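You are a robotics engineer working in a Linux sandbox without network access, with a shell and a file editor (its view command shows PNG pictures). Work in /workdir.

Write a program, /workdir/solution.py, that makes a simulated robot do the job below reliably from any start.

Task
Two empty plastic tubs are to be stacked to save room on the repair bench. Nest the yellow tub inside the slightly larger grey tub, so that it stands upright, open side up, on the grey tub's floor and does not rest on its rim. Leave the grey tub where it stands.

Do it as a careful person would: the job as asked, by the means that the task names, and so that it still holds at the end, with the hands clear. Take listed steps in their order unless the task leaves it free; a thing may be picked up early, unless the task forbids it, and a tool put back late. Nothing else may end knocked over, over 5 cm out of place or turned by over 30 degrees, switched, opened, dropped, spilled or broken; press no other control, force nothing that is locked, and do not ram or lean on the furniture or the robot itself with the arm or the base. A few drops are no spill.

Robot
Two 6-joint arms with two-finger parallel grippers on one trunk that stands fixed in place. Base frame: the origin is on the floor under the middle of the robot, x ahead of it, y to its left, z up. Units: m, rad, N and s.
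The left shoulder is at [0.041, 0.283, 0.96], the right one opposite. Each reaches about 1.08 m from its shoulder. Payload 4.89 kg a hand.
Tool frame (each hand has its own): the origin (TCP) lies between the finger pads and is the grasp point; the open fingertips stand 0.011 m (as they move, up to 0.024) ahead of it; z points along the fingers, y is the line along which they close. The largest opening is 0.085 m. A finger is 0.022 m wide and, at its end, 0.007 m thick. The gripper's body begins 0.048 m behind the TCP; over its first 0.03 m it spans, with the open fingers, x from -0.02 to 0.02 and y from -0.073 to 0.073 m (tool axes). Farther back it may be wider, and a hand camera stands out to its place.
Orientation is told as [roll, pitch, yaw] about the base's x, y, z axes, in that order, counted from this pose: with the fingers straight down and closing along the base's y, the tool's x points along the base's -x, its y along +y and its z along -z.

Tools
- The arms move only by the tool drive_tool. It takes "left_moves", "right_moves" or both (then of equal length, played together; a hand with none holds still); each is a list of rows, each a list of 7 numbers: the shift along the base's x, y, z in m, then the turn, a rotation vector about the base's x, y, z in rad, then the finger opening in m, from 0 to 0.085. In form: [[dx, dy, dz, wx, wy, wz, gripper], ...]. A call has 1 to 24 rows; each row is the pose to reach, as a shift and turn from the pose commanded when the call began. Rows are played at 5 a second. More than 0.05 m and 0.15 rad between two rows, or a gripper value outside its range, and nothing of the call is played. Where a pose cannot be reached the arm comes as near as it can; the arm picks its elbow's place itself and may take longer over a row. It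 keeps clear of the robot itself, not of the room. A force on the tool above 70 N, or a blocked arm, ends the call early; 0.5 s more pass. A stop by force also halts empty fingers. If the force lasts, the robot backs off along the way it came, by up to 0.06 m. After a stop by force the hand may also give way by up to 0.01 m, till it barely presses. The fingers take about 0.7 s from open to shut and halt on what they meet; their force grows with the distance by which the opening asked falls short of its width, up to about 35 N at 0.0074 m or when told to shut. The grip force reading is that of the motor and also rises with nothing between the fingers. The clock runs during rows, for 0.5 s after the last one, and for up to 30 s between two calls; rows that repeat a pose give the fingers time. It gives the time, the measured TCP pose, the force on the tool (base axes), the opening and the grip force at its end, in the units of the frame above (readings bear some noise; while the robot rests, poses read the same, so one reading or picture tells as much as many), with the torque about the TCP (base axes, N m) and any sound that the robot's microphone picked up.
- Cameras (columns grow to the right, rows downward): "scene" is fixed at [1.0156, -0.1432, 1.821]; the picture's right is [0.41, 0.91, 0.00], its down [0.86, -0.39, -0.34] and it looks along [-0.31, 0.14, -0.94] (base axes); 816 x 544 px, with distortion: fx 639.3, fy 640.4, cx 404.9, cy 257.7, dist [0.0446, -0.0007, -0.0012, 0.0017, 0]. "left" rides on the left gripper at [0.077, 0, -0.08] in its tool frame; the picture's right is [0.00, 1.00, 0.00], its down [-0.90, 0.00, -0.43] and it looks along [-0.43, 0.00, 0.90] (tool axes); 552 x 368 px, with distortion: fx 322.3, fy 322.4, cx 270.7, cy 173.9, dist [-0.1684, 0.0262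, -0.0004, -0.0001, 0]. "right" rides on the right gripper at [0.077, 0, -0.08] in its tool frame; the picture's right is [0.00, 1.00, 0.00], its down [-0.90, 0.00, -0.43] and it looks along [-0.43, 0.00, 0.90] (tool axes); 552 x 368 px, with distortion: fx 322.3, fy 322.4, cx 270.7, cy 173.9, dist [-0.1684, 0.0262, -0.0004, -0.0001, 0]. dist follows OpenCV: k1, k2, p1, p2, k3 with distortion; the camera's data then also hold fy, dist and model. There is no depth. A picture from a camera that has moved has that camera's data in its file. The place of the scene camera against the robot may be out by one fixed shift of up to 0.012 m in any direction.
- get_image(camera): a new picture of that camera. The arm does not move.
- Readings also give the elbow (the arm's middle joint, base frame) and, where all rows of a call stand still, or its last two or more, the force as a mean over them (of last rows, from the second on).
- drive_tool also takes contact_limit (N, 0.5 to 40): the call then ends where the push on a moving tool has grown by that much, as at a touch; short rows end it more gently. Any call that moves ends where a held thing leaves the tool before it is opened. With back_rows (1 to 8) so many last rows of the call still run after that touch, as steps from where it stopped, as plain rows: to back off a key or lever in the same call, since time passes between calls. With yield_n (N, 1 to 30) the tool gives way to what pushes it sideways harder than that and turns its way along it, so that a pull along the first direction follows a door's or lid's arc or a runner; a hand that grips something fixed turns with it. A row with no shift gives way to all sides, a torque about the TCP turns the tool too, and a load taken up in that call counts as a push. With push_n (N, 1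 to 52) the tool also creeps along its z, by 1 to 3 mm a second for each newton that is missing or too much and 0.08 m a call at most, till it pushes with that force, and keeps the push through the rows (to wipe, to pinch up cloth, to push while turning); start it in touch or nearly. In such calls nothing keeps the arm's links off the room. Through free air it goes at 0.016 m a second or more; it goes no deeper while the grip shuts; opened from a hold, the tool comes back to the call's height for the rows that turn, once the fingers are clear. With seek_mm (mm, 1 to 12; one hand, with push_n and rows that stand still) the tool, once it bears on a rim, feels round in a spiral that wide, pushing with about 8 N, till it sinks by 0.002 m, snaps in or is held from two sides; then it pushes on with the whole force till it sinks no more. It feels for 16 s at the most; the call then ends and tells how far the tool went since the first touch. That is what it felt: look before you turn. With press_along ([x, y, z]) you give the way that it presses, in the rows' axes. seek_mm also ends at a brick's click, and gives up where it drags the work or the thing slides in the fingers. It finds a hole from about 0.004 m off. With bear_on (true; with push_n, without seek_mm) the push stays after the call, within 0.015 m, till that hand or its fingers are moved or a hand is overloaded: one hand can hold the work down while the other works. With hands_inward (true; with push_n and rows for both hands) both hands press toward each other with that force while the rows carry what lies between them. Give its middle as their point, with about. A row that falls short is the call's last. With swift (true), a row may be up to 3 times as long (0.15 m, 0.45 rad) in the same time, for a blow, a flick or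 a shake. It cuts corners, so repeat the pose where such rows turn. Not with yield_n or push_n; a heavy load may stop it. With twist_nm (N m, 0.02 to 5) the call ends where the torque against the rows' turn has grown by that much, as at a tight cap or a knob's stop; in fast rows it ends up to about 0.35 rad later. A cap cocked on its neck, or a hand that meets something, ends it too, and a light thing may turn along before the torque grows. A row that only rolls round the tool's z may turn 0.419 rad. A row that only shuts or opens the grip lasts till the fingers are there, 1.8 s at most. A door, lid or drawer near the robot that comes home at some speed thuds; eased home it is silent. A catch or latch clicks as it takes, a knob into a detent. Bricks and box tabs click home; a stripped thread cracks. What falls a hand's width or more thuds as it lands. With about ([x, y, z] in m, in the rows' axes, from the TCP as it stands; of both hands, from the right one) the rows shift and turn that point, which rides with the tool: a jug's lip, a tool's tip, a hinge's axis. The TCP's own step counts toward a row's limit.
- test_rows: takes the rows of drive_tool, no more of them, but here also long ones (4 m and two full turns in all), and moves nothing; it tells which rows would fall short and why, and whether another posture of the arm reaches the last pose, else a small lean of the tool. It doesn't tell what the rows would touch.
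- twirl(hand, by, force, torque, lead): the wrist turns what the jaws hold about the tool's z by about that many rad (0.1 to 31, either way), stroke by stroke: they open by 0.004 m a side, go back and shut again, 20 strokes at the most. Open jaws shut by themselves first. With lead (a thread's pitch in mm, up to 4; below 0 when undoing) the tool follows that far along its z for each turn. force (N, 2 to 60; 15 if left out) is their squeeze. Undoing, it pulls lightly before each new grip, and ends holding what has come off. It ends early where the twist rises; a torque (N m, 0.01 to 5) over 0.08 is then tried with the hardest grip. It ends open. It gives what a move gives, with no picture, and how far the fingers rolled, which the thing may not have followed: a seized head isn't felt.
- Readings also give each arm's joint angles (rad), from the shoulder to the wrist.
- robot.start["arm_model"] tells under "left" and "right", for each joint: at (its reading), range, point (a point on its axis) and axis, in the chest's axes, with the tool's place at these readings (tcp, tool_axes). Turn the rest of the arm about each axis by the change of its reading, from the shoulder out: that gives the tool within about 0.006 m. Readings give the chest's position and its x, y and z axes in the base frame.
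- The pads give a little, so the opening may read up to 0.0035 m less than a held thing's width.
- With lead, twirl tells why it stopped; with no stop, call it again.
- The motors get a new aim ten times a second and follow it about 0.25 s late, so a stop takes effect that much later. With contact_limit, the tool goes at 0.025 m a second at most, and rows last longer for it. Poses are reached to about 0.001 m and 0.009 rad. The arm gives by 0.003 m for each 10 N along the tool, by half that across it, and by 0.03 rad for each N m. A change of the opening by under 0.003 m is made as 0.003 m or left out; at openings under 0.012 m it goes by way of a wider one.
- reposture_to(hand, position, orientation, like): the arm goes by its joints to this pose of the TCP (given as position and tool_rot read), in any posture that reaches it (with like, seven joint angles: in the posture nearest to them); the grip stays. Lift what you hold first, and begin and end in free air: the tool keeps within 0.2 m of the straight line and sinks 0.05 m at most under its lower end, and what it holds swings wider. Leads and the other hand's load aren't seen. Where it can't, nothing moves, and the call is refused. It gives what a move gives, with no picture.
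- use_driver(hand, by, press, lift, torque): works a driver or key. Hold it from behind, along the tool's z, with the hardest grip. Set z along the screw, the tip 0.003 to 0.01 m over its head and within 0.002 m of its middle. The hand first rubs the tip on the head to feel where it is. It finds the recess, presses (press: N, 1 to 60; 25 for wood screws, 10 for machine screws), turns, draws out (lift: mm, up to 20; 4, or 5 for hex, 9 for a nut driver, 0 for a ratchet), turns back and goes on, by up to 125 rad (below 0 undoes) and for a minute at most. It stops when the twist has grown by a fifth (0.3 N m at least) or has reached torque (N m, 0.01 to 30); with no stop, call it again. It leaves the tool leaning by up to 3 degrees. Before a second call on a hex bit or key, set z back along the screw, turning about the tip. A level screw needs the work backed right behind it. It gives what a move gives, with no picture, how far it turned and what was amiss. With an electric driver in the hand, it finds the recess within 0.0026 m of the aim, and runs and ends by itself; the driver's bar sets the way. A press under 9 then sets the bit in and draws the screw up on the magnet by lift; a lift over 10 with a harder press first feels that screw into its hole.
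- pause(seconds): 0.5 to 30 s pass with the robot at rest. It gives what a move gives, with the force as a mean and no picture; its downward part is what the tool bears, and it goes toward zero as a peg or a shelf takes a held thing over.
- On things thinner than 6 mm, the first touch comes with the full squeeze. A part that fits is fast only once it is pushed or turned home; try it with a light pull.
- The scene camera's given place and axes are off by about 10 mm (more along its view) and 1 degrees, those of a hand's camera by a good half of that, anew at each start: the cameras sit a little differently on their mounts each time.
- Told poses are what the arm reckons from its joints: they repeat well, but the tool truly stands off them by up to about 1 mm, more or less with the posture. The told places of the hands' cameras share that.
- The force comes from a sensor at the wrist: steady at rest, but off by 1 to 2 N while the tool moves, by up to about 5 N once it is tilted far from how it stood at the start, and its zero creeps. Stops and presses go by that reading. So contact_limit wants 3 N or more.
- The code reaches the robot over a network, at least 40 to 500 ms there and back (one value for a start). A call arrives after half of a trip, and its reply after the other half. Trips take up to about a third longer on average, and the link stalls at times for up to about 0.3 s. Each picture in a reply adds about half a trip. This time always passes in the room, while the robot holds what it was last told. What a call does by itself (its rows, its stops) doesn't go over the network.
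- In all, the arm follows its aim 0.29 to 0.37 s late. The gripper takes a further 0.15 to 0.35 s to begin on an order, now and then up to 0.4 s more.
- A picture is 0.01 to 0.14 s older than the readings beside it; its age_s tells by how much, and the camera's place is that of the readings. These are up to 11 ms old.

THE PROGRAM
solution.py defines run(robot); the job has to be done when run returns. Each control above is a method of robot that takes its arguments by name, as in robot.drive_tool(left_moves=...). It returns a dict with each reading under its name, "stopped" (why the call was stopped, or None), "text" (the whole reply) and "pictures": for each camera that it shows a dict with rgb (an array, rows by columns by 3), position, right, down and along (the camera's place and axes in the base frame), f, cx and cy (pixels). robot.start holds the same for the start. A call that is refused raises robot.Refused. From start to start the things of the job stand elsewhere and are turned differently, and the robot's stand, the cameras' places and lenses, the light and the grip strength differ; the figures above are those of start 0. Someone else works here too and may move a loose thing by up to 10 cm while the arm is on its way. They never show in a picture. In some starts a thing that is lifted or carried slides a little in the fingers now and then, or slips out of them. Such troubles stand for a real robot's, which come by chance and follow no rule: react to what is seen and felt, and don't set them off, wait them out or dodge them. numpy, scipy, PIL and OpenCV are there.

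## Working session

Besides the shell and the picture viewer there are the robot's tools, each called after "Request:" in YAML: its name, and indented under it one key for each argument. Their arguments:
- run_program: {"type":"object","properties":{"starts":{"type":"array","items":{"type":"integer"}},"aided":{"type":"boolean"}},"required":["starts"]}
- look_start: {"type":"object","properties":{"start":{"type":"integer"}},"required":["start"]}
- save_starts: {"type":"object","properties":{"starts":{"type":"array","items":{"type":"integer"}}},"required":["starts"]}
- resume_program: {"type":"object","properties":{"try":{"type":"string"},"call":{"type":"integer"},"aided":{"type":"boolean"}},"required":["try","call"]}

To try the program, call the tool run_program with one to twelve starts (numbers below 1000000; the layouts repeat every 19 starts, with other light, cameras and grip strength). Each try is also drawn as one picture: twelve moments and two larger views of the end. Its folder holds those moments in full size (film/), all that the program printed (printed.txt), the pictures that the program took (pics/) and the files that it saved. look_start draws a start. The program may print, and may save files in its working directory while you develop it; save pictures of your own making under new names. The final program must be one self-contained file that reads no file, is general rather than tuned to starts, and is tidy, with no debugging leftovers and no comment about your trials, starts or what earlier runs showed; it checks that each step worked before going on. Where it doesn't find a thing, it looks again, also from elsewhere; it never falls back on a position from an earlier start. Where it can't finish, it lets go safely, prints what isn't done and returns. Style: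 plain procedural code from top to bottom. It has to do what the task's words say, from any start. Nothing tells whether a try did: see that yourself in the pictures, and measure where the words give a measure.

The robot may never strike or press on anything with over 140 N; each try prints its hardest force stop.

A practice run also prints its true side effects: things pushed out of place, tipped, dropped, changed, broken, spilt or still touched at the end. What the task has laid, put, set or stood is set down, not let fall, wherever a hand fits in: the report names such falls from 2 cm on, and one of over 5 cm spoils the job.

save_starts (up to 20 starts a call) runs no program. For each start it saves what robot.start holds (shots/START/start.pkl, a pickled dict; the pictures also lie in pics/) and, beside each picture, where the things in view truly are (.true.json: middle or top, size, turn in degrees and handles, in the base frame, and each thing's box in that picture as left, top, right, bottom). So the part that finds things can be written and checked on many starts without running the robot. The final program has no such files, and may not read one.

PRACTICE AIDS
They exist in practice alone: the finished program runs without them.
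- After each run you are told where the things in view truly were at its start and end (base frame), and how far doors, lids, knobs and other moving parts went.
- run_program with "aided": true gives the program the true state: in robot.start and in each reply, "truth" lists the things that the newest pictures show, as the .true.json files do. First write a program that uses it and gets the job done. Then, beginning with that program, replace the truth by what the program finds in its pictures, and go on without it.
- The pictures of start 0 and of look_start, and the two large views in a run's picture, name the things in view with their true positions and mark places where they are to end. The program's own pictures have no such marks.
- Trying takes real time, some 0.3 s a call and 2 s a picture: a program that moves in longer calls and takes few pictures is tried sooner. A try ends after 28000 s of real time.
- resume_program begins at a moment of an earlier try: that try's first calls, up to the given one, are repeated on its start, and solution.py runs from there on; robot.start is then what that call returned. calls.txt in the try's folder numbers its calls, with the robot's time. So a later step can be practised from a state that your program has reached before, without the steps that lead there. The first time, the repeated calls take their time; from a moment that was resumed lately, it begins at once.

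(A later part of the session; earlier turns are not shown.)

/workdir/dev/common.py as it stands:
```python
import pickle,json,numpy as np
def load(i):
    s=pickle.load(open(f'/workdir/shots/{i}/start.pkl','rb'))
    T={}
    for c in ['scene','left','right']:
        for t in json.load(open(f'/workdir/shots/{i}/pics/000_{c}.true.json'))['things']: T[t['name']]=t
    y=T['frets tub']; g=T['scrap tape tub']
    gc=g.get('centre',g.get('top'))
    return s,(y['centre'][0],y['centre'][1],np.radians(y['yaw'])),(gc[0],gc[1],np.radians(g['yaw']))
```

```bash
cd /workdir/dev && wc -l *.py && cat main.py
```

```text
    23 col.py
     9 common.py
    13 crop.py
    25 ev1.py
    17 ev2.py
    30 ev3.py
    26 ev4.py
   705 main.py
   610 main_v1.py
   701 main_v2.py
    40 reach.py
   682 see.py
    28 show.py
    22 strip.py
    18 t1.py
    19 t2.py
    15 t3.py
    23 t4.py
   134 vis.py
    44 wrap.py
  3184 total
"""Nest the yellow tub inside the grey tub.

One hand pinches a wall of the yellow tub and carries it, while the other hand's camera and
the scene camera watch. Where no single arm reaches both tubs, the yellow tub is first set
down on a bare spot of the bench that the other arm reaches.

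A pose is [x, y, z, roll, pitch, yaw] in the base frame, and a frame is its 4 x 4 matrix. A
tub's origin is its middle, with x along its length. A hand's frame is as the readings count
it: z points from the fingers to the wrist. A grip is the hand's frame in the tub's frame.
"""
import itertools

import cv2
import numpy as np
from scipy.linalg import block_diag
from scipy.ndimage import gaussian_filter1d, maximum_filter1d
from scipy.optimize import least_squares
from scipy.spatial import ConvexHull
from scipy.spatial.transform import Rotation

# The bench and the tubs (m).
BENCH = 0.88
SIZE = {"yellow": np.array([0.22, 0.18, 0.09]), "grey": np.array([0.30, 0.22, 0.08])}
WALL = 0.003
CARRY_FOOT = BENCH + SIZE["grey"][2] + 0.025

# The arms: foot of the left one, link lengths (m) and the wrist's range (rad).
SIDE = {"left": 1, "right": -1}
ARM_FOOT = np.array([0.06, 0.42, 0.96])
ARM_LENGTH, ARM_OFFSET, WRIST_LINK, HAND_LENGTH = 0.817, 0.134, 0.1, 0.242
WRIST_TURN = 3.0
CAMERA_LEAN = 0.445

# The grip on a wall (m).
GRIP_DEPTH = 0.013
WIDE, AJAR, SHUT = 0.085, 0.028, 0.0
HOVER = 0.06

# How far the cameras and the tubs may be from their assumed poses (m and rad).
CAMERAS = ("scene", "left", "right")
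MOUNT_SLACK = np.repeat([0.008, 0.012, 0.004, 0.007, 0.004, 0.007], 3)
AS_TOLD = {"errors": np.zeros(len(MOUNT_SLACK)), "doubt": np.diag(MOUNT_SLACK ** 2)}
STANDING = np.array([0.1, 0.1, 0.002, 0.001, 0.001, 1])
HELD = np.array([0.01, 0.01, 0.01, 0.1, 0.1, 0.05])
LOOSE = np.array([0.1, 0.1, 0.1, 0.5, 0.5, 1])

PAR = dict(out=8, soft=dict(yellow=0.3, grey=0.6), n=40, w=0.005, sc=1.5)
# Where to search across a rim, and the cells of the maps of the bench (m).
OFFSETS = np.linspace(-0.04, 0.04, 161)
CELL = 0.005
GRID = np.stack(np.meshgrid(np.arange(0.4, 1.3, CELL), np.arange(-0.8, 0.9, CELL), indexing="ij"), -1)


# ---------------------------------------------------------------- geometry

def matrix(pose):
    frame = np.eye(4)
    frame[:3, :3] = Rotation.from_euler("xyz", pose[3:]).as_matrix()
    frame[:3, 3] = pose[:3]
    return frame


def pose_of(frame):
    return np.r_[frame[:3, 3], Rotation.from_matrix(frame[:3, :3]).as_euler("xyz")]


def placed(frame, points):
    return points @ frame[:3, :3].T + frame[:3, 3]


def shifted(frame, shift):
    frame = frame.copy()
    frame[:3, 3] += shift
    return frame


def turned(frame, yaw):
    return frame @ matrix([0, 0, 0, 0, 0, yaw])


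def apart(first, second):
    """Distance and angle between two frames."""
    cosine = (np.trace(first[:3, :3].T @ second[:3, :3]) - 1) / 2
    return np.linalg.norm(first[:3, 3] - second[:3, 3]), np.arccos(np.clip(cosine, -1, 1))


def lattice(*axes):
    return np.array(list(itertools.product(*axes)), float)


def standing(tub, x, y, yaw):
    return matrix([x, y, BENCH + SIZE[tub][2] / 2, 0, 0, yaw])


def stood(tub, frame):
    """The frame set level on the bench."""
    return standing(tub, *frame[:2, 3], pose_of(frame)[5])


def corners(tub):
    """The tub's corner points, two for each rounded corner."""
    signs = lattice([-1, 1], [-1, 1], [-1, 1])
    return np.vstack([signs * (SIZE[tub] / 2 - cut) for cut in ([0.005, 0, 0], [0, 0.005, 0])])


def rim(tub, frame, count):
    """Points along the rim, this many to a side, and the way that the side runs at each."""
    ends = placed(frame, (SIZE[tub] - [WALL, WALL, 0]) / 2 * [[1, 1, 1], [-1, 1, 1], [-1, -1, 1], [1, -1, 1]])
    sides = np.repeat(np.roll(ends, -1, axis=0) - ends, count, axis=0)
    shares = np.tile(0.04 + 0.92 * (np.arange(count) + 0.5) / count, 4)
    return np.repeat(ends, count, axis=0) + shares[:, None] * sides, sides


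def beyond(tub, frame, points):
    """How far points lie outside the tub's walls; negative inside."""
    local = (points - frame[:3, 3]) @ frame[:3, :2]
    return (np.abs(local) - SIZE[tub][:2] / 2).max(axis=-1)


def is_nested(yellow, grey):
    distance, angle = apart(yellow, stood("yellow", yellow))
    return distance < 0.015 and angle < 0.08 and beyond("grey", grey, placed(yellow, corners("yellow"))).max() < 0.006


# ---------------------------------------------------------------- pictures

def rays(view, pixels):
    """Pixels as undistorted directions (right, down) for each unit along the camera's axis."""
    if not len(pixels):
        return np.zeros((0, 2))
    return cv2.undistortPointsIter(np.float64(pixels).reshape(-1, 1, 2), view["lens"], view["dist"],
                                   None, None, (cv2.TERM_CRITERIA_COUNT, 30, 0)).reshape(-1, 2)


def make_view(picture):
    """Sort a picture's pixels into yellow, grey and wood, and trace the borders between them."""
    rgb = np.float32(picture["rgb"])
    red, green, blue = cv2.split(cv2.GaussianBlur(rgb, (0, 0), 0.8))
    light = red + green + blue + 15
    warmth, redness = (green - blue) / light, (red - green) / light
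    yellow = (warmth - 0.7 * redness > 0.105) & (redness > 0.03)
    grey = warmth < 0.078
    wood = ~yellow & ~grey & (redness > 0.03) & (light > 100)
    slopes = np.gradient(np.log(cv2.GaussianBlur(light, (0, 0), 1.0)))
    view = {"eye": np.array(picture["position"]),
            "axes": np.array([picture["right"], picture["down"], picture["along"]]),
            "lens": np.array([[picture["f"], 0, picture["cx"]],
                              [0, picture.get("fy", picture["f"]), picture["cy"]], [0, 0, 1]]),
            "dist": np.array(picture.get("dist", np.zeros(5)), float),
            "shade": np.log(rgb + 25), "marks": np.hypot(*slopes) > 0.12, "border": {}, "area": {}}
    speck = np.ones((3, 3), np.uint8)
    for name, mask in (("yellow", yellow), ("grey", grey), ("wood", wood)):
        view[name] = cv2.morphologyEx(np.uint8(mask), cv2.MORPH_OPEN, speck)
        view["area"][name] = rays(view, 6 * np.argwhere(view[name][::6, ::6])[:, ::-1])
    for tub, beside in (("yellow", 1 - view["yellow"]), ("grey", view["wood"])):
        lines = cv2.findContours(view[tub], cv2.RETR_LIST, cv2.CHAIN_APPROX_NONE)[0]
        pixels = np.vstack([line[::3, 0] for line in lines if len(line) > 60] + [np.zeros((0, 2), int)])
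        view["border"][tub] = rays(view, pixels[cv2.dilate(beside, speck)[pixels[:, 1], pixels[:, 0]] > 0])
    return view


def look(robot):
    return [make_view(robot.get_image(camera=camera)["pictures"][camera]) for camera in CAMERAS]


def remounted(views, errors):
    """The views with each camera shifted and turned by its mounting error, told in its own axes."""
    return [{**view, "eye": view["eye"] + error[:3] @ view["axes"],
             "axes": Rotation.from_rotvec(-error[3:]).as_matrix() @ view["axes"]}
            for view, error in zip(views, errors.reshape(-1, 6))]


def sighted(view, points):
    """The directions (right, down) in which the camera sees the points."""
    local = (points - view["eye"]) @ view["axes"].T
    return local[..., :2] / np.maximum(local[..., 2:], 0.02)


def sample(view, name, points):
    """An image's values where a table of points shows in it; NaN for those out of view."""
    x, y = np.moveaxis(np.clip(sighted(view, points), -2, 2), -1, 0)
    k1, k2, p1, p2, k3 = view["dist"]
    r2 = x * x + y * y
    bend = 1 + r2 * (k1 + r2 * (k2 + r2 * k3)) + 2 * (p1 * y + p2 * x)
    pixels = np.dstack([x * bend + p2 * r2, y * bend + p1 * r2, np.ones_like(x)]) @ view["lens"][:2].T
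    return cv2.remap(np.float32(view[name]), np.float32(pixels), None, cv2.INTER_LINEAR, borderValue=(np.nan,) * 3)


def outside(view, points, directions):
    """How far (m) the directions pass outside the outline of the points; negative inside."""
    sides = ConvexHull(sighted(view, points), qhull_options="QJ").equations
    return (directions @ sides[:, :2].T + sides[:, 2]).max(axis=1) * np.linalg.norm(points.mean(axis=0) - view["eye"])


def grid_at(height):
    return np.dstack([GRID, np.full(GRID.shape[:2], height)])


def top_map(views, name, height):
    """The cells at this height that show this colour in any of the views."""
    return np.float32(np.any([sample(view, name, grid_at(height)) > 0.5 for view in views], axis=0))


def clutter_map(views, yellow, grey):
    """The cells that are neither bare bench nor taken by one of the two tubs."""
    points = grid_at(BENCH)
    free = (top_map(views, "wood", BENCH) > 0) | (beyond("yellow", yellow, points) < 0.03)
    return ~(free | (beyond("grey", grey, points) < 0.03))


# ---------------------------------------------------------------- finding the tubs

def guesses(views, tub, count):
    """Rough frames at which a standing tub matches the colours best."""
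    height = BENCH + SIZE[tub][2]
    wood = top_map(views, "wood", height)
    body = np.maximum(top_map(views, tub, height), top_map(views, "yellow", height)) * (1 - wood)
    inner, outer = (body - wood, wood) if tub == "grey" else (body, -body)
    steps = np.arange(-48, 49) * CELL
    offsets = lattice(steps, steps, [0]).reshape(len(steps), len(steps), 3)
    yaws = np.arange(24) * np.pi / 24
    scores = []
    for yaw in yaws:
        distance = beyond(tub, standing(tub, 0, 0, yaw), offsets)
        inside, ring = np.float32(distance < 0), np.float32((distance > 0.01) & (distance < 0.04))
        scores.append(cv2.filter2D(inner, -1, inside / inside.sum(), borderType=cv2.BORDER_CONSTANT)
                      + cv2.filter2D(outer, -1, ring / ring.sum(), borderType=cv2.BORDER_CONSTANT))
    best, turn = np.max(scores, axis=0), np.argmax(scores, axis=0)
    found = []
    for _ in range(count):
        cell = np.unravel_index(best.argmax(), best.shape)
        found.append(standing(tub, *GRID[cell], yaws[turn[cell]]))
        best[np.linalg.norm(GRID - GRID[cell], axis=-1) < 0.15] = -np.inf
    return found


def fit_outline(views, tub, frame, slack):
    """A rough frame moved, within its slack, till the tub's outline lies on its colour borders."""
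    def residuals(steps, width):
        points = placed(frame @ matrix(steps * slack), corners(tub))
        miss = np.concatenate([outside(view, points, view["border"][tub]) for view in views]) / width
        return np.r_[0.7 * miss / np.hypot(1, miss), steps]

    steps = np.zeros(6)
    for width in (0.02, 0.007):
        steps = least_squares(residuals, steps, args=(width,), max_nfev=15, ftol=1e-3).x
    return frame @ matrix(steps * slack)


def rim_lines(view, tub, frames):
    """For each stretch of the rim, how clear a line (0 to 1) runs beside it at each of the OFFSETS."""
    points, sides = rim(tub, frames[tub], 50)
    across = np.cross(points - view["eye"], sides)
    across /= np.linalg.norm(across, axis=1, keepdims=True)
    strips = points[:, None] + OFFSETS[:, None] * across[:, None]
    profiles = sample(view, "shade", strips).reshape(20, 10, -1, 3).mean(axis=1)
    slope = np.nan_to_num(np.linalg.norm(gaussian_filter1d(profiles, 1.5, axis=1, order=1), axis=-1))
    lines = slope ** 2 / (slope ** 2 + 0.008 ** 2 + (0.3 * slope.max(axis=1, keepdims=True)) ** 2)
    lines[slope < maximum_filter1d(slope, 7, axis=1)] = 0
    colour = maximum_filter1d(sample(view, tub, strips[5::10]) > 0.5, 5, axis=1)
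    far = (across @ frames[tub][:3, 2] > 0)[5::10, None]
    lines *= np.where(far & np.roll(colour, -PAR["out"], axis=1) & np.roll(colour, -PAR["out"] - 6, axis=1), PAR["soft"][tub], 1)
    if tub == "yellow":
        lines *= maximum_filter1d(colour, 9, axis=1)
    elif "yellow" in frames:
        sight = placed(np.linalg.inv(frames["yellow"]), np.linspace(strips[5::10], view["eye"], 60)[1:30])
        hidden = np.all(np.abs(sight) < SIZE["yellow"] / 2 + 0.004, axis=-1).any(axis=0)
        lines[hidden] = 0
    return lines


def rim_shifts(views, frames, new_views, new_frames):
    """How far across itself each stretch of each rim seems to shift as cameras and tubs change."""
    shifts = []
    for tub, (view, new_view) in itertools.product(frames, zip(views, new_views)):
        middles, sides = rim(tub, frames[tub], 5)
        across = np.cross(middles - view["eye"], sides)
        seeming = (rim(tub, new_frames[tub], 5)[0] - new_view["eye"]) @ new_view["axes"].T @ view["axes"] + view["eye"]
        shifts.append(np.sum((seeming - middles) * across, axis=1) / np.linalg.norm(across, axis=1))
    return np.concatenate(shifts)


def settle(lines, effect, expected, trust, change, width):
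    """Draw the stretches onto the lines near them, against the trust in the expected change.
    Gives the score, the change, the trust in it, and which stretches lie on a line."""
    stretch, place = np.nonzero(lines > 0.2)
    effect = effect[stretch]
    for width in np.geomspace(width, 0.0015, 10):
        miss = OFFSETS[place] - effect @ change
        pull = lines[stretch, place] * np.exp(-0.5 * (miss / width) ** 2)
        total = np.bincount(stretch, pull, len(lines)) + 0.1
        weighted = effect.T * 0.3 * pull / total[stretch] / width ** 2
        new_trust = trust + weighted @ effect
        change = change + np.linalg.solve(new_trust, weighted @ miss - trust @ (change - expected))
    score = np.log(np.minimum(total, 1)).sum() - (change - expected) @ trust @ (change - expected)
    return score, change, new_trust, total > 0.4


def fit_rims(views, rough, mounts):
    """Fit the rims of the tubs, each given as a rough frame and its slack, to the lines in the
    pictures. What is known of the cameras' mounting errors is improved along with them."""
    count = 6 * len(rough)
    expected = np.r_[np.zeros(count), mounts["errors"]]
    trust = block_diag(*[np.diag(slack ** -2) for _, slack in rough.values()], np.linalg.inv(mounts["doubt"]))
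    spread = np.r_[np.minimum(np.diag(trust)[:count] ** -0.5, 0.006), np.diag(mounts["doubt"]) ** 0.5]
    scatter = np.random.default_rng(0).normal(size=(PAR['n'], len(spread))) * np.linspace(0, PAR['sc'], PAR['n'])[:, None] * spread

    def unpack(values):
        frames = {tub: rough[tub][0] @ matrix(pose) for tub, pose in zip(rough, values.reshape(-1, 6))}
        return remounted(views, values[count:]), frames

    values = expected
    for width, starts in ((PAR['w'], scatter), (0.003, scatter[:1])):
        seen, frames = unpack(values)
        lines = np.vstack([rim_lines(view, tub, frames) for tub in frames for view in seen])
        effect = np.array([rim_shifts(seen, frames, *unpack(values + 1e-4 * unit)) / 1e-4 for unit in np.eye(len(values))]).T
        results = [settle(lines, effect, expected - values, trust, start, width) for start in starts]
< truncated lines 340-418 >
..., last, held)
    beside = {"yellow": (fit["frames"]["yellow"], fit["slack"])} if fit else {}
    fit = find_grey(views, state["mounts"], state["grey"], beside) or fit
    if not fit:
        return set()
    state.update(fit["frames"], mounts=fit["mounts"])
    if last is not None and state["yellow"][:3, 0] @ last[:3, 0] < 0:
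        state["yellow"] = turned(state["yellow"], np.pi)
    return set(fit["frames"])


# ---------------------------------------------------------------- planning

def other(hand):
    return "left" if hand == "right" else "right"


def posture(hand, frame):
    """The hand's heading, counted on as the wrist turns, and how much reach (m) the arm has to spare."""
    up = frame[:3, 2]
    wrist = frame[:3, 3] + HAND_LENGTH * up - ARM_FOOT * [1, SIDE[hand], 1]
    radius = np.hypot(wrist[0], wrist[1])
    bearing = np.arctan2(wrist[1], wrist[0]) + SIDE[hand] * np.arcsin(min(ARM_OFFSET / radius, 1))
    ahead = np.array([np.cos(bearing), np.sin(bearing), 0])
    link = ahead * up[2] - [0, 0, ahead @ up]
    link /= np.linalg.norm(link)
    turn = np.arctan2(-frame[:3, 1] @ link, frame[:3, 0] @ link)
    forearm_end = wrist - WRIST_LINK * link
    stretch = np.hypot(forearm_end @ ahead, forearm_end[2])
    return bearing + turn, min(ARM_LENGTH - stretch, 0.15 * (WRIST_TURN - abs(turn)), radius - 0.28, up[2] - 0.62)


def spare_reach(hand, frame):
    return posture(hand, frame)[1]


def hand_pose(hand, frame):
    """The frame as a pose whose yaw follows the wrist, so that no path crosses the wrist's stop."""
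    pose = pose_of(frame)
    pose[5] += 2 * np.pi * np.rint((posture(hand, frame)[0] - pose[5]) / (2 * np.pi))
    return pose


def watch_frame(hand, point, keep_off=None):
    """A frame on the hand's own side from which its camera looks down at the point."""
    back = np.array([0.5, 0.75 * SIDE[hand]]) - point[:2]
    back /= np.linalg.norm(back)
    for distance in np.arange(0.25, 0.7, 0.04):
        pitch = CAMERA_LEAN - np.arctan2(distance + 0.1, 1.32 - point[2])
        frame = matrix([*(point[:2] + distance * back), 1.28, 0, pitch, np.arctan2(-back[1], -back[0])])
        roomy = keep_off is None or np.linalg.norm(frame[:2, 3] - keep_off[:2, 3]) > 0.28
        if roomy and spare_reach(hand, frame) > 0.02:
            break
    return frame


def wall_grips():
    """Grips on each wall with their costs, cheapest first. Leaning along the wall lengthens the reach."""
    grips = []
    for wall, way, lean, along in itertools.product(range(4), (1, -1), (0, 0.25, -0.25, 0.44, 0.6), (0, 0.045, -0.045)):
        place = [(SIZE["yellow"][wall % 2] - WALL) / 2, along, SIZE["yellow"][2] / 2 - GRIP_DEPTH]
        grip = turned(np.eye(4), wall * np.pi / 2) @ matrix([*place, 0, lean, way * np.pi / 2])
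        grips.append((2 * lean ** 2 + (lean < 0) * 0.2 + (lean > 0.5) * 4 + (along != 0) * 6, grip))
    return sorted(grips, key=lambda item: item[0])


FINGERS = lattice([-0.012, 0, 0.012], [-0.024, -0.019, -0.014, 0.014, 0.019, 0.024], np.linspace(-0.026, 0.04, 7))
FOOTPRINT = lattice(np.linspace(-0.5, 0.5, 9), np.linspace(-0.5, 0.5, 7), [0]) * (SIZE["yellow"] + 0.03)


def lifted(yellow):
    """The yellow tub's frame, raised straight up till it clears the grey tub's rim."""
    return shifted(yellow, [0, 0, max(CARRY_FOOT - placed(yellow, corners("yellow"))[:, 2].min(), 0)])


def can_hold(hand, grip, yellow, grey, spare):
    """Whether the hand reaches this grip, set down and lifted, with its fingers off the grey tub."""
    if spare_reach(hand, yellow @ grip) < spare or spare_reach(hand, lifted(yellow) @ grip) < spare:
        return False
    fingers = placed(yellow @ grip, FINGERS)
    low = fingers[fingers[:, 2] < BENCH + SIZE["grey"][2] + 0.004]
    return not np.any(np.abs(beyond("grey", grey, low) + WALL / 2) < 0.006)


def cluttered(clutter, points):
    cells = np.clip(np.rint((points[:, :2] - GRID[0, 0]) / CELL).astype(int), 0, np.array(clutter.shape) - 1)
    return clutter[cells[:, 0], cells[:, 1]].mean()


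def nest_goals(grey):
    """The two ways round in which the yellow tub stands in the middle of the grey one, at no cost."""
    nest = shifted(stood("yellow", grey), [0, 0, WALL])
    return [(0, nest), (0, turned(nest, np.pi))]


def staging_goals(grey, clutter):
    """Bare spots on the bench from which one arm can nest the tub with ease, with their costs."""
    easy = [(hand, grip) for hand in SIDE for cost, grip in wall_grips() if cost < 0.5
            and any(can_hold(hand, grip, nest, grey, 0.03) for _, nest in nest_goals(grey))]
    goals = []
    for x, y, yaw in lattice(np.arange(0.66, 0.92, 0.03), np.arange(-0.3, 0.31, 0.03), np.arange(4) * np.pi / 4):
        spot = standing("yellow", x, y, yaw)
        footprint = placed(spot, FOOTPRINT)
        if (beyond("grey", grey, footprint).min() > 0.025 and cluttered(clutter, footprint) < 0.02
                and any(can_hold(hand, grip, spot, grey, 0.05) for hand, grip in easy)):
            goals += [(2 * apart(spot, grey)[0], frame) for frame in (spot, turned(spot, np.pi))]
    return goals


def best_goal(hand, grip, goals, state, spare):
    """The cost and the frame of the goal with the shortest, least turning and clearest carry."""
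    start = hand_pose(hand, state["yellow"] @ grip)
    options = []
    for cost, goal in goals:
        if can_hold(hand, grip, goal, state["grey"], spare):
            end = hand_pose(hand, goal @ grip)
            options.append((cost + 0.3 * abs(end[5] - start[5]) + apart(state["yellow"], goal)[0], end, goal))
    best = (np.inf, None)
    for cost, end, goal in sorted(options, key=lambda option: option[0])[:6]:
        swept = [placed(matrix(pose) @ np.linalg.inv(grip), FOOTPRINT) for pose in np.linspace(start, end, 10)]
        cost += 10 * cluttered(state["clutter"], np.vstack(swept))
        if cost < best[0]:
            best = (cost, goal)
    return best


def choose_grip(state):
    """The best hand and grip that take the tub to the nest, else to a staging spot; or None."""
    yellow, grey, clutter = state["yellow"], state["grey"], state["clutter"]
    best_cost, best = np.inf, None
    for extra, spare, staged in ((0, 0.025, False), (2.5, 0.025, True), (7, 0.008, False), (8, 0.008, True)):
        if best_cost < extra:
            break
        goals = staging_goals(grey, clutter) if staged else nest_goals(grey)
        for (cost, grip), hand in itertools.product(wall_grips(), SIDE):
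            frame = yellow @ grip
            cost += extra + 2 * cluttered(clutter, placed(frame, FINGERS * [2, 2, 0]))
            cost += sum(apart(frame, tried)[0] < 0.03 for tried in state["failed"]) ** 2
            if cost < best_cost and can_hold(hand, grip, yellow, grey, spare):
                cost += best_goal(hand, grip, goals, state, max(spare, 0.015))[0]
                if cost < best_cost:
                    best_cost, best = cost, (hand, grip)
    return best


# ---------------------------------------------------------------- moving

def measured(state, hand):
    return matrix(np.r_[state["reply"][hand + "_position"], state["reply"][hand + "_tool_rot"]])


def holds(state, hand):
    return state["opening"][hand] == SHUT and 0.001 < state["reply"][hand + "_opening"] < 0.012


def move(robot, state, targets, speed=0.2, **options):
    """Move the hands straight to their target frames. True if they all arrived unstopped."""
    paths = {hand: (hand_pose(hand, state["aim"][hand]), hand_pose(hand, frame)) for hand, frame in targets.items()}
    count = 1 + int(max(max(np.linalg.norm((end - start)[:3]) / (speed / 5), np.abs(end - start)[3:].sum() / 0.12)
                        for start, end in paths.values()))
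    for first in range(0, count, 24):
        moves = {}
        for hand, (start, end) in paths.items():
            frames = [matrix(pose) for pose in np.linspace(start, end, count + 1)[first + 1:first + 25]]
            aim = state["aim"][hand]
            moves[hand + "_moves"] = [np.r_[frame[:3, 3] - aim[:3, 3],
                                            Rotation.from_matrix(frame[:3, :3] @ aim[:3, :3].T).as_rotvec(),
                                            state["opening"][hand]].tolist() for frame in frames]
            state["aim"][hand] = frames[-1]
        state["reply"] = robot.drive_tool(**moves, **options)
        gaps = [apart(state["aim"][hand], measured(state, hand)) for hand in targets]
        if state["reply"]["stopped"] or any(distance > 0.006 or angle > 0.06 for distance, angle in gaps):
            state["aim"].update({hand: measured(state, hand) for hand in targets})
            return False
    return True


def set_fingers(robot, state, hand, opening):
    state["opening"][hand] = opening
    move(robot, state, {hand: state["aim"][hand]})


def withdraw(robot, state, hand):
    """Let go of the wall and draw the fingers up out of the tub."""
    set_fingers(robot, state, hand, AJAR)
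    frame = state["aim"][hand]
    move(robot, state, {hand: shifted(frame, [0, 0, max(BENCH + 0.16 - frame[2, 3], 0.05)])}, speed=0.1)


def lower(robot, state, hand, depth):
    """Lower the held tub till it meets something, by this depth at most. True at a touch."""
    arrived = move(robot, state, {hand: shifted(state["aim"][hand], [0, 0, -depth])}, speed=0.05, contact_limit=4)
    return not arrived and bool(state["reply"]["stopped"]) and holds(state, hand)


# ---------------------------------------------------------------- the job

def survey(robot, state):
    """Look at both tubs with the hands clear, from further places if need be. Gives those not found."""
    state["opening"] = {hand: WIDE for hand in SIDE}
    for x, y in ((0.8, 0.2), (0.9, 0.05), (0.8, 0.45), (1.05, 0.25)):
        points = [np.array([x, side * y, BENCH]) if state[tub] is None else state[tub][:3, 3] for tub, side in zip(SIZE, (1, -1))]
        points.sort(key=lambda point: -point[1])
        move(robot, state, {hand: watch_frame(hand, point) for hand, point in zip(SIDE, points)})
        views = look(robot)
        missing = set(SIZE) - locate(views, state)
        if not missing:
            state["clutter"] = clutter_map(views, state["yellow"], state["grey"])
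            break
        state.update({tub: None for tub in missing}, mounts=AS_TOLD)
    return missing


def pick_up(robot, state, hand, grip):
    """Pinch the yellow tub's wall and lift it. Gives what went wrong, or None."""
    planned = state["yellow"]
    hover = planned @ shifted(grip, [0, 0, HOVER])
    state["opening"][hand] = AJAR
    high = shifted(hover, [0, 0, max(BENCH + 0.16 - hover[2, 3], 0)])
    if not move(robot, state, {hand: high, other(hand): watch_frame(other(hand), planned[:3, 3], hover)}):
        return "the hand did not get over the wall"
    if "yellow" not in locate(look(robot), state):
        return "the yellow tub was lost from sight"
    yellow = state["yellow"]
    distance, angle = apart(yellow, planned)
    if distance > 0.02 or angle > 0.15 or not can_hold(hand, grip, yellow, state["grey"], 0.002):
        return "a tub is not where it was"
    if not (move(robot, state, {hand: yellow @ shifted(grip, [0, 0, 0.05])})
            and move(robot, state, {hand: yellow @ grip}, speed=0.05, contact_limit=5)):
        return "the fingers met something on the way down"
    set_fingers(robot, state, hand, SHUT)
    if not holds(state, hand):
        return "the fingers missed the wall"
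    return None


def carry(robot, state, hand, grip):
    """Lift the tub over its goal, line it up by sight and set it down. Gives what went wrong, or None."""
    origin = state["yellow"]
    move(robot, state, {hand: lifted(origin) @ grip}, speed=0.1)
    for _ in range(10):
        if not holds(state, hand):
            return "the tub slipped out of the fingers"
        state["yellow"] = measured(state, hand) @ np.linalg.inv(grip)
        seen = locate(look(robot), state, held=True) == set(SIZE)
        grip = np.linalg.inv(state["yellow"]) @ measured(state, hand)
        goal = best_goal(hand, grip, nest_goals(state["grey"]), state, 0.005)[1]
        if goal is None:
            goal = best_goal(hand, grip, staging_goals(state["grey"], state["clutter"]), state, 0.012)[1]
        if goal is None:
            break
        over = lifted(goal)
        distance, angle = apart(state["yellow"], over)
        targets = {hand: over @ grip}
        if distance > 0.03 or not seen:
            targets[other(hand)] = watch_frame(other(hand), goal[:3, 3] + [0, 0, 0.06], targets[hand])
        if not move(robot, state, targets, speed=0.12) or not seen or distance > 0.008 or angle > 0.06:
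            continue
        if lower(robot, state, hand, over[2, 3] - goal[2, 3] + 0.02) and apart(state["aim"][hand], goal @ grip)[0] < 0.02:
            state["yellow"] = goal
            return None
        if holds(state, hand):
            move(robot, state, {hand: over @ grip}, speed=0.1)
    if holds(state, hand):
        move(robot, state, {hand: lifted(origin) @ grip}, speed=0.12)
        lower(robot, state, hand, 0.15)
    return "the tub could not be lined up with a place to set it down"


def nest_tub(robot, state):
    """Work till the tub is seen to be nested. Gives what is left undone, or None."""
    locate([make_view(robot.start["pictures"][camera]) for camera in CAMERAS], state)
    state["mounts"] = AS_TOLD
    for tries_left in range(12, -1, -1):
        missing = survey(robot, state)
        if missing:
            return "the %s tub was not found" % " tub and the ".join(sorted(missing))
        if is_nested(state["yellow"], state["grey"]):
            return None
        if not tries_left:
            return "the yellow tub is not inside the grey tub after several tries"
        choice = choose_grip(state)
        if choice is None:
            return "no wall of the yellow tub can be reached"
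        hand, grip = choice
        tried = state["yellow"] @ grip
        trouble = pick_up(robot, state, hand, grip)
        if trouble:
            state["failed"].append(tried)
        else:
            trouble = carry(robot, state, hand, grip)
        if trouble:
            print("Looking again: %s." % trouble)
        withdraw(robot, state, hand)


def run(robot):
    state = {"reply": robot.start, "opening": {hand: WIDE for hand in SIDE},
             "yellow": None, "grey": None, "mounts": AS_TOLD, "failed": []}
    state["aim"] = {hand: measured(state, hand) for hand in SIDE}
    try:
        undone = nest_tub(robot, state)
    except robot.Refused as refusal:
        undone = "the tubs are not nested, as a move was refused (%s)" % refusal
        for hand in SIDE:
            state["aim"][hand] = measured(state, hand)
            if holds(state, hand):
                lower(robot, state, hand, 0.15)
                withdraw(robot, state, hand)
    print("Not done: %s." % undone if undone else "Done: the yellow tub stands on the grey tub's floor.")
```

```bash
cd /workdir/dev && cat wrap.py ev3.py ev4.py show.py t3.py; nproc; ls ../runs
```

```text
# ======== practice wrapper ========
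import pickle, time
_run, _locate, _choose, _move, _against, _fit = run, locate, choose_grip, move, against, fit_rims
_L = {"T": {}, "pics": {}, "log": [], "t": 0, "j": []}
class _R:
    def __init__(s, r): s.r = r; s.start = r.start; s.Refused = r.Refused; s.note(r.start)
    def note(s, o):
        for t in o.get("truth", []): _L["T"][t["name"]] = t
        _L["pics"].update(o.get("pictures", {})); _L["t"] = o.get("t", _L["t"])
    def __getattr__(s, n):
        def f(**k):
            o = getattr(s.r, n)(**k); s.note(o); return o
        return f
def _err(F, t):
    if F is None: return "None"
    p = pose_of(F); s = "%s t%.1f y%.1f" % (np.round(p[:3], 3), np.degrees(np.arccos(min(F[2, 2], 1))), np.degrees(p[5]))
    if t:
        c = t.get("centre") or [*t["top"][:2], 0.92]
        s += " ERR %s %.1f tt%s" % (np.round((p[:3] - c) * 1000).astype(int), (np.degrees(p[5]) - t["yaw"] + 90) % 180 - 90, t.get("tilt"))
    return s
def fit_rims(*a):
    _L["f"] = _fit(*a); return _L["f"]
def against(views, tub, frame):
    o = _against(views, tub, frame); _L["j"].append((tub[0], _L["f"]["support"][tub], o)); return o
def locate(views, state, held=False):
    t0 = time.process_time(); _L["j"] = []; y, g, m = state["yellow"], state["grey"], state["mounts"]
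    o = _locate(views, state, held)
    b = [max([j for j in _L["j"] if j[0] == c] or [(c, 0, 0)], key=lambda j: j[1] * (1 - 5 * j[2])) for c in "yg"]
    print("[%.0f] LOC%d%s %s Y %s | G %s | %.1fs %s" % (_L["t"], len(_L["log"]), " held" if held else "", "" if len(o) == 2 else "ONLY %s" % o, _err(state["yellow"], _L["T"].get("frets tub")), _err(state["grey"], _L["T"].get("scrap tape tub")), time.process_time() - t0, " ".join("%s%d/%.2f" % j for j in b)))
    _L["log"].append(dict(pics=dict(_L["pics"]), T=dict(_L["T"]), y=y, g=g, mounts=m, held=held))
    return o
def choose_grip(state):
    t0 = time.process_time(); o = _choose(state)
    print("   PLAN", o and (o[0], np.round(pose_of(o[1]), 3)), "%.1fs" % (time.process_time() - t0)); return o
def move(robot, state, targets, speed=0.2, **k):
    ok = _move(robot, state, targets, speed, **k); r = state["reply"]
    if not ok:
        print("   MOVE!", {h: (np.round(pose_of(t), 3).tolist(), r[h + "_position"], r[h + "_opening"], r[h + "_force"]) for h, t in targets.items()}, (r["stopped"] or "")[:70])
    return ok
def run(robot):
    try: _run(_R(robot))
    finally: pickle.dump(_L["log"], open("log.pkl", "wb"))
import pickle,glob,sys,time
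import main
from main import *
def truthF(t):
    c=t.get('centre') or [*t['top'][:2],0.92]
    return matrix([*c,0,0,np.radians(t['yaw'])])
def tilt(F): return np.degrees(np.arccos(min(F[2,2],1)))
def fresh(): return {"yellow":None,"grey":None,"mounts":{"errors":np.zeros(18),"doubt":np.diag(MOUNT_SLACK**2)}}
J=[]
_a=main.against; _f=main.fit_rims; last={}
def fr(*a):
    o=_f(*a); last['f']=o; return o
def ag(v,t,F):
    o=_a(v,t,F); J.append('%s%d/%.3f'%(t[0],last['f']['support'][t],o)); return o
main.against=ag; main.fit_rims=fr
def report(n,st,ok,T,t0,held):
    s='%s %s %s'%(n,'H' if held else ' ',ok)
    for tub,nm in (('yellow','frets tub'),('grey','scrap tape tub')):
        if st[tub] is None or nm not in T: s+=' None'; continue
        F=truthF(T[nm]); s+=' %s yaw %.1f'%(np.round((st[tub]-F)[:3,3]*1000).astype(int),(np.degrees(pose_of(st[tub])[5])-T[nm]['yaw']+90)%180-90)
        if tub=='yellow': s+=' tilt %.1f/%s'%(tilt(st[tub]),T[nm].get('tilt'))
    print(s,'%.1fs'%(time.time()-t0),' '.join(J[:12])); J.clear()
if __name__=='__main__':
  for pat in sys.argv[1:]:
    for f in sorted(glob.glob('/workdir/runs/%s/log.pkl'%pat)):
        st=fresh()
        for k,L in enumerate(pickle.load(open(f,'rb'))[:14]):
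            t0=time.time(); V=[make_view(L['pics'][c]) for c in CAMERAS]
            if L['y'] is not None: st['yellow']=L['y']
            ok=locate(V,st,L['held']); report(f.split('/')[-2]+':%d'%k,st,ok,L['T'],t0,L['held'])
# first-look robustness under added camera errors
import pickle,glob,sys,time
from ev3 import *
D=[]
for f in sorted(glob.glob('/workdir/runs/005*/log.pkl')+glob.glob('/workdir/runs/004_start[5]/log.pkl')+glob.glob('/workdir/runs/004_start10/log.pkl')):
    LL=pickle.load(open(f,'rb'))
    for k in (1,len(LL)-1):
        L=LL[k]; V=[make_view(L['pics'][c]) for c in CAMERAS]
        D.append((f.split('/')[-2]+':%d'%k,L,V,LL[-1].get('mounts',AS_TOLD)['errors']))
def ev(reps=3,scale=1.2):
    rng=np.random.default_rng(0); bad=0; n=0; t0=time.time(); E=[]
    for name,L,V,e in D:
        for r in range(reps):
            V2=remounted(remounted(V,e),rng.normal(size=18)*MOUNT_SLACK*scale) if r else V
            st=fresh(); J.clear(); t1=time.time(); ok=locate(V2,st); n+=1
            good=len(ok)==2
            if good:
                ey=(st['yellow']-truthF(L['T']['frets tub']))[:3,3]; eg=(st['grey']-truthF(L['T']['scrap tape tub']))[:3,3]
                good=np.abs(ey-eg)[:2].max()<0.007 and np.abs(ey).max()<0.02 and tilt(st['yellow'])<3
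                V3=remounted(V2,st['mounts']['errors']); fit=main.fit_rims(V3,{t:(st[t],np.full(6,1e-4)) for t in SIZE},{'errors':np.zeros(18),'doubt':np.eye(18)*1e-8})
                sup=sum(fit['support'].values()); 
                if r==0: ref=sup
                good=good and sup>ref-12; E.append(sup)
            if not good: bad+=1; report(name+'/%d'%r,st,ok,L['T'],t1,False)
    print('bad',bad,'of',n,'support',np.mean(E),'%.0fs'%(time.time()-t0))
if __name__=='__main__': ev()
import sys,pickle
from ev3 import *
def px(v,s): return cv2.projectPoints(np.c_[s,np.ones(len(s))],np.zeros(3),np.zeros(3),v['lens'],v['dist'])[0].reshape(-1,2) if len(s) else []
def draw(v,rgb,st):
    im=rgb[...,::-1].copy()
    for tub,col in (("yellow",(255,0,0)),("grey",(0,255,0))):
        F=st[tub]
        if F is None: continue
        for p in px(v,sighted(v,rim(tub,F,40)[0])):
            if 0<=p[0]<im.shape[1]-1 and 0<=p[1]<im.shape[0]-1: cv2.circle(im,(int(p[0]+.5),int(p[1]+.5)),1,col,-1)
    if st['yellow'] is not None:
        whole=placed(st['yellow'],corners('yellow')); mouth=whole[corners('yellow')[:,2]>0]
        A=v['area']['wood']
        for p in px(v,A[outside(v,mouth,A)<-0.004]): cv2.circle(im,(int(p[0]+.5),int(p[1]+.5)),2,(0,0,255),-1)
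        A=v['area']['yellow']; d=outside(v,whole,A)
        for p in px(v,A[(d>0.004)&(d<0.15)]): cv2.circle(im,(int(p[0]+.5),int(p[1]+.5)),2,(255,0,255),-1)
    return im
if __name__=='__main__':
    rows=[]
    for a in sys.argv[1:]:
        r,k=a.split(':'); LL=pickle.load(open(f'/workdir/runs/{r}/log.pkl','rb')); L=LL[int(k)]
        st=fresh(); st['yellow']=L['y']; st['grey']=L['g']
        if 'mounts' in L: st['mounts']=L['mounts']
        V=[make_view(L['pics'][c]) for c in CAMERAS]; t0=time.time()
        ok=locate(V,st,L['held']); report(a,st,ok,L['T'],t0,L['held'])
        d=[draw(v,L['pics'][c]['rgb'],st) for c,v in zip(CAMERAS,remounted(V,st['mounts']['errors']))]
        rows.append(np.hstack([cv2.resize(x,(552,368),interpolation=cv2.INTER_AREA) for x in d]))
    cv2.imwrite('/tmp/s.png',np.vstack(rows))
from common import *
from ev3 import *
import time
for i in range(19):
    s,y,g=load(i); t=time.time()
    views=[make_view(s['pictures'][c]) for c in CAMERAS]
    st=fresh(); st['failed']=[]; ok=locate(views,st); Y,G=st['yellow'],st['grey']
    def err(F,t):
        if F is None: return None
        p=pose_of(F); return np.round([(p[0]-t[0])*1000,(p[1]-t[1])*1000,np.degrees((p[5]-t[2]+np.pi/2)%np.pi-np.pi/2),tilt(F)],1)
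    t1=time.time()-t; t=time.time()
    st['clutter']=clutter_map(views,Y,G); ch=choose_grip(st)
    direct=best_goal(*ch,nest_goals(G),st,0.005)
    sg='' if direct[1] is not None else np.round(pose_of(best_goal(*ch,staging_goals(G,st['clutter']),st,0.012)[1])[[0,1,5]],2)
    print(i,np.round(y,2),np.round(g[:2],2),'Y',err(Y,y),'G',err(G,g),'%.1fs'%t1,ch[0],np.round(pose_of(ch[1])[[0,1,4,5]],2),'%.2f'%direct[0],sg,'%.1fs'%(time.time()-t))
2
002_start8
003_start0
003_start10
003_start13
003_start18
003_start2
003_start5
004_start0
004_start10
004_start11
004_start13
004_start18
004_start2
004_start5
005_start0
005_start1
005_start11
005_start13
005_start18
005_start2
005_start3
005_start4
005_start6
005_start7
005_start8
005_start9
```

```bash
cd /workdir/dev && sed -n 292,400p main.py
```

```text
        weighted = effect.T * 0.3 * pull / total[stretch] / width ** 2
        new_trust = trust + weighted @ effect
        change = change + np.linalg.solve(new_trust, weighted @ miss - trust @ (change - expected))
    score = np.log(np.minimum(total, 1)).sum() - (change - expected) @ trust @ (change - expected)
    return score, change, new_trust, total > 0.4


def fit_rims(views, rough, mounts):
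    """Fit the rims of the tubs, each given as a rough frame and its slack, to the lines in the
    pictures. What is known of the cameras' mounting errors is improved along with them."""
    count = 6 * len(rough)
    expected = np.r_[np.zeros(count), mounts["errors"]]
    trust = block_diag(*[np.diag(slack ** -2) for _, slack in rough.values()], np.linalg.inv(mounts["doubt"]))
    spread = np.r_[np.minimum(np.diag(trust)[:count] ** -0.5, 0.006), np.diag(mounts["doubt"]) ** 0.5]
    scatter = np.random.default_rng(0).normal(size=(PAR['n'], len(spread))) * np.linspace(0, PAR['sc'], PAR['n'])[:, None] * spread

    def unpack(values):
        frames = {tub: rough[tub][0] @ matrix(pose) for tub, pose in zip(rough, values.reshape(-1, 6))}
        return remounted(views, values[count:]), frames

    values = expected
    for width, starts in ((PAR['w'], scatter), (0.003, scatter[:1])):
        seen, frames = unpack(values)
        lines = np.vstack([rim_lines(view, tub, frames) for tub in frames for view in seen])
        effect = np.array([rim_shifts(seen, frames, *unpack(values + 1e-4 * unit)) / 1e-4 for unit in np.eye(len(values))]).T
        results = [settle(lines, effect, expected - values, trust, start, width) for start in starts]
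        _, change, new_trust, on_line = max(results, key=lambda result: result[0])
        values = values + change
    seen, frames = unpack(values)
    doubt = np.linalg.inv(new_trust)[count:, count:] + np.diag((0.15 * MOUNT_SLACK) ** 2)
    return {"views": seen, "frames": frames, "mounts": {"errors": values[count:], "doubt": doubt},
            "support": dict(zip(frames, on_line.reshape(len(frames), -1).sum(axis=1)))}


def against(views, tub, frame):
    """The share of the pixels in and around the tub whose colour speaks against this frame."""
    wrong, right = 0, 1
    whole = placed(frame, corners(tub))
    mouth = whole[corners(tub)[:, 2] > 0]
    for view in views:
        wrong += np.sum(outside(view, mouth, view["area"]["wood"]) < -0.004)
        distance = outside(view, whole, view["area"]["yellow"])
        right += np.sum(distance < 0)
        if tub == "yellow":
            wrong += np.sum((distance > 0.004) & (distance < 0.15))
        else:
            right += np.sum(outside(view, whole, view["area"]["grey"]) < 0)
    return wrong / (wrong + right)


def plainness(views, frame):
    """1 for an empty tub's plain floor; less for a box with controls or print on its top."""
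    patch = placed(frame, lattice(np.linspace(-0.1, 0.1, 41), np.linspace(-0.07, 0.07, 29), [SIZE["grey"][2] / 2]))
    marks = [sample(view, "marks", patch[None]) for view in views]
    shares = [np.nanmean(values) for values in marks if np.isnan(values).mean() < 0.4]
    return 1 / (1 + min(shares + [0.1]) / 0.03)


def best_fit(views, mounts, tub, frames, slack, beside, plain=False):
    """Fit each rough frame, along with the tubs beside it; give the fit best borne out, or None."""
    fits = []
    for frame in frames:
        fit = fit_rims(views, {**beside, tub: (frame, slack)}, mounts)
        fit["slack"], fit["against"] = slack, against(fit["views"], tub, fit["frames"][tub])
        fit["score"] = fit["support"][tub] * (1 - 5 * fit["against"])
        if plain:
            fit["score"] *= plainness(fit["views"], fit["frames"][tub])
        if fit["support"][tub] >= 14 and fit["against"] < 0.09:
            fits.append(fit)
    return max(fits, key=lambda fit: fit["score"], default=None)


def find_yellow(views, mounts, last, held):
    """Fit the yellow tub as it is held, or else as standing; if that fits badly, at any lean."""
    seen = remounted(views, mounts["errors"])
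    guess = guesses(seen, "yellow", 1)[0]
    if held:
        frames = [last, fit_outline(seen, "yellow", last, LOOSE)]
    else:
        frames = [guess, turned(guess, np.pi / 2)] + ([] if last is None else [stood("yellow", last)])
        frames = [fit_outline(seen, "yellow", frame, STANDING) for frame in frames]
    fit = best_fit(views, mounts, "yellow", frames, HELD if held else STANDING, {})
    if fit and fit["against"] < 0.02:
        return fit
    leans = ((0, 0), (0.4, 0), (-0.4, 0), (0, 0.4), (0, -0.4))
    frames = [fit_outline(seen, "yellow", guess @ matrix([0, 0, 0.05, *lean, yaw]), LOOSE)
              for lean, yaw in itertools.product(leans, np.arange(4) * np.pi / 4)]
    leaning = best_fit(views, mounts, "yellow", frames, LOOSE, {})
    return leaning if leaning and (not fit or leaning["score"] > 1.15 * fit["score"]) else fit


def find_grey(views, mounts, last, beside):
    """Fit the grey tub: near where it last stood, if that is known."""
    seen = remounted(views, mounts["errors"])
    frames = guesses(seen, "grey", 3)
    if last is not None:
        frames = [last] + [frame for frame in frames if apart(frame, last)[0] < 0.2]
    frames += [fit_outline(seen, "grey", frame, STANDING) for frame in frames]
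    return best_fit(views, mounts, "grey", [stood("grey", frame) for frame in frames], STANDING, beside, last is None)


def locate(views, state, held=False):
    """Bring the tubs' frames in the state up to date. Gives the names of the tubs that were found."""
    last = state["yellow"]
    fit = find_yellow(views, state["mounts"], last, held)
    beside = {"yellow": (fit["frames"]["yellow"], fit["slack"])} if fit else {}
    fit = find_grey(views, state["mounts"], state["grey"], beside) or fit
    if not fit:
        return set()
```

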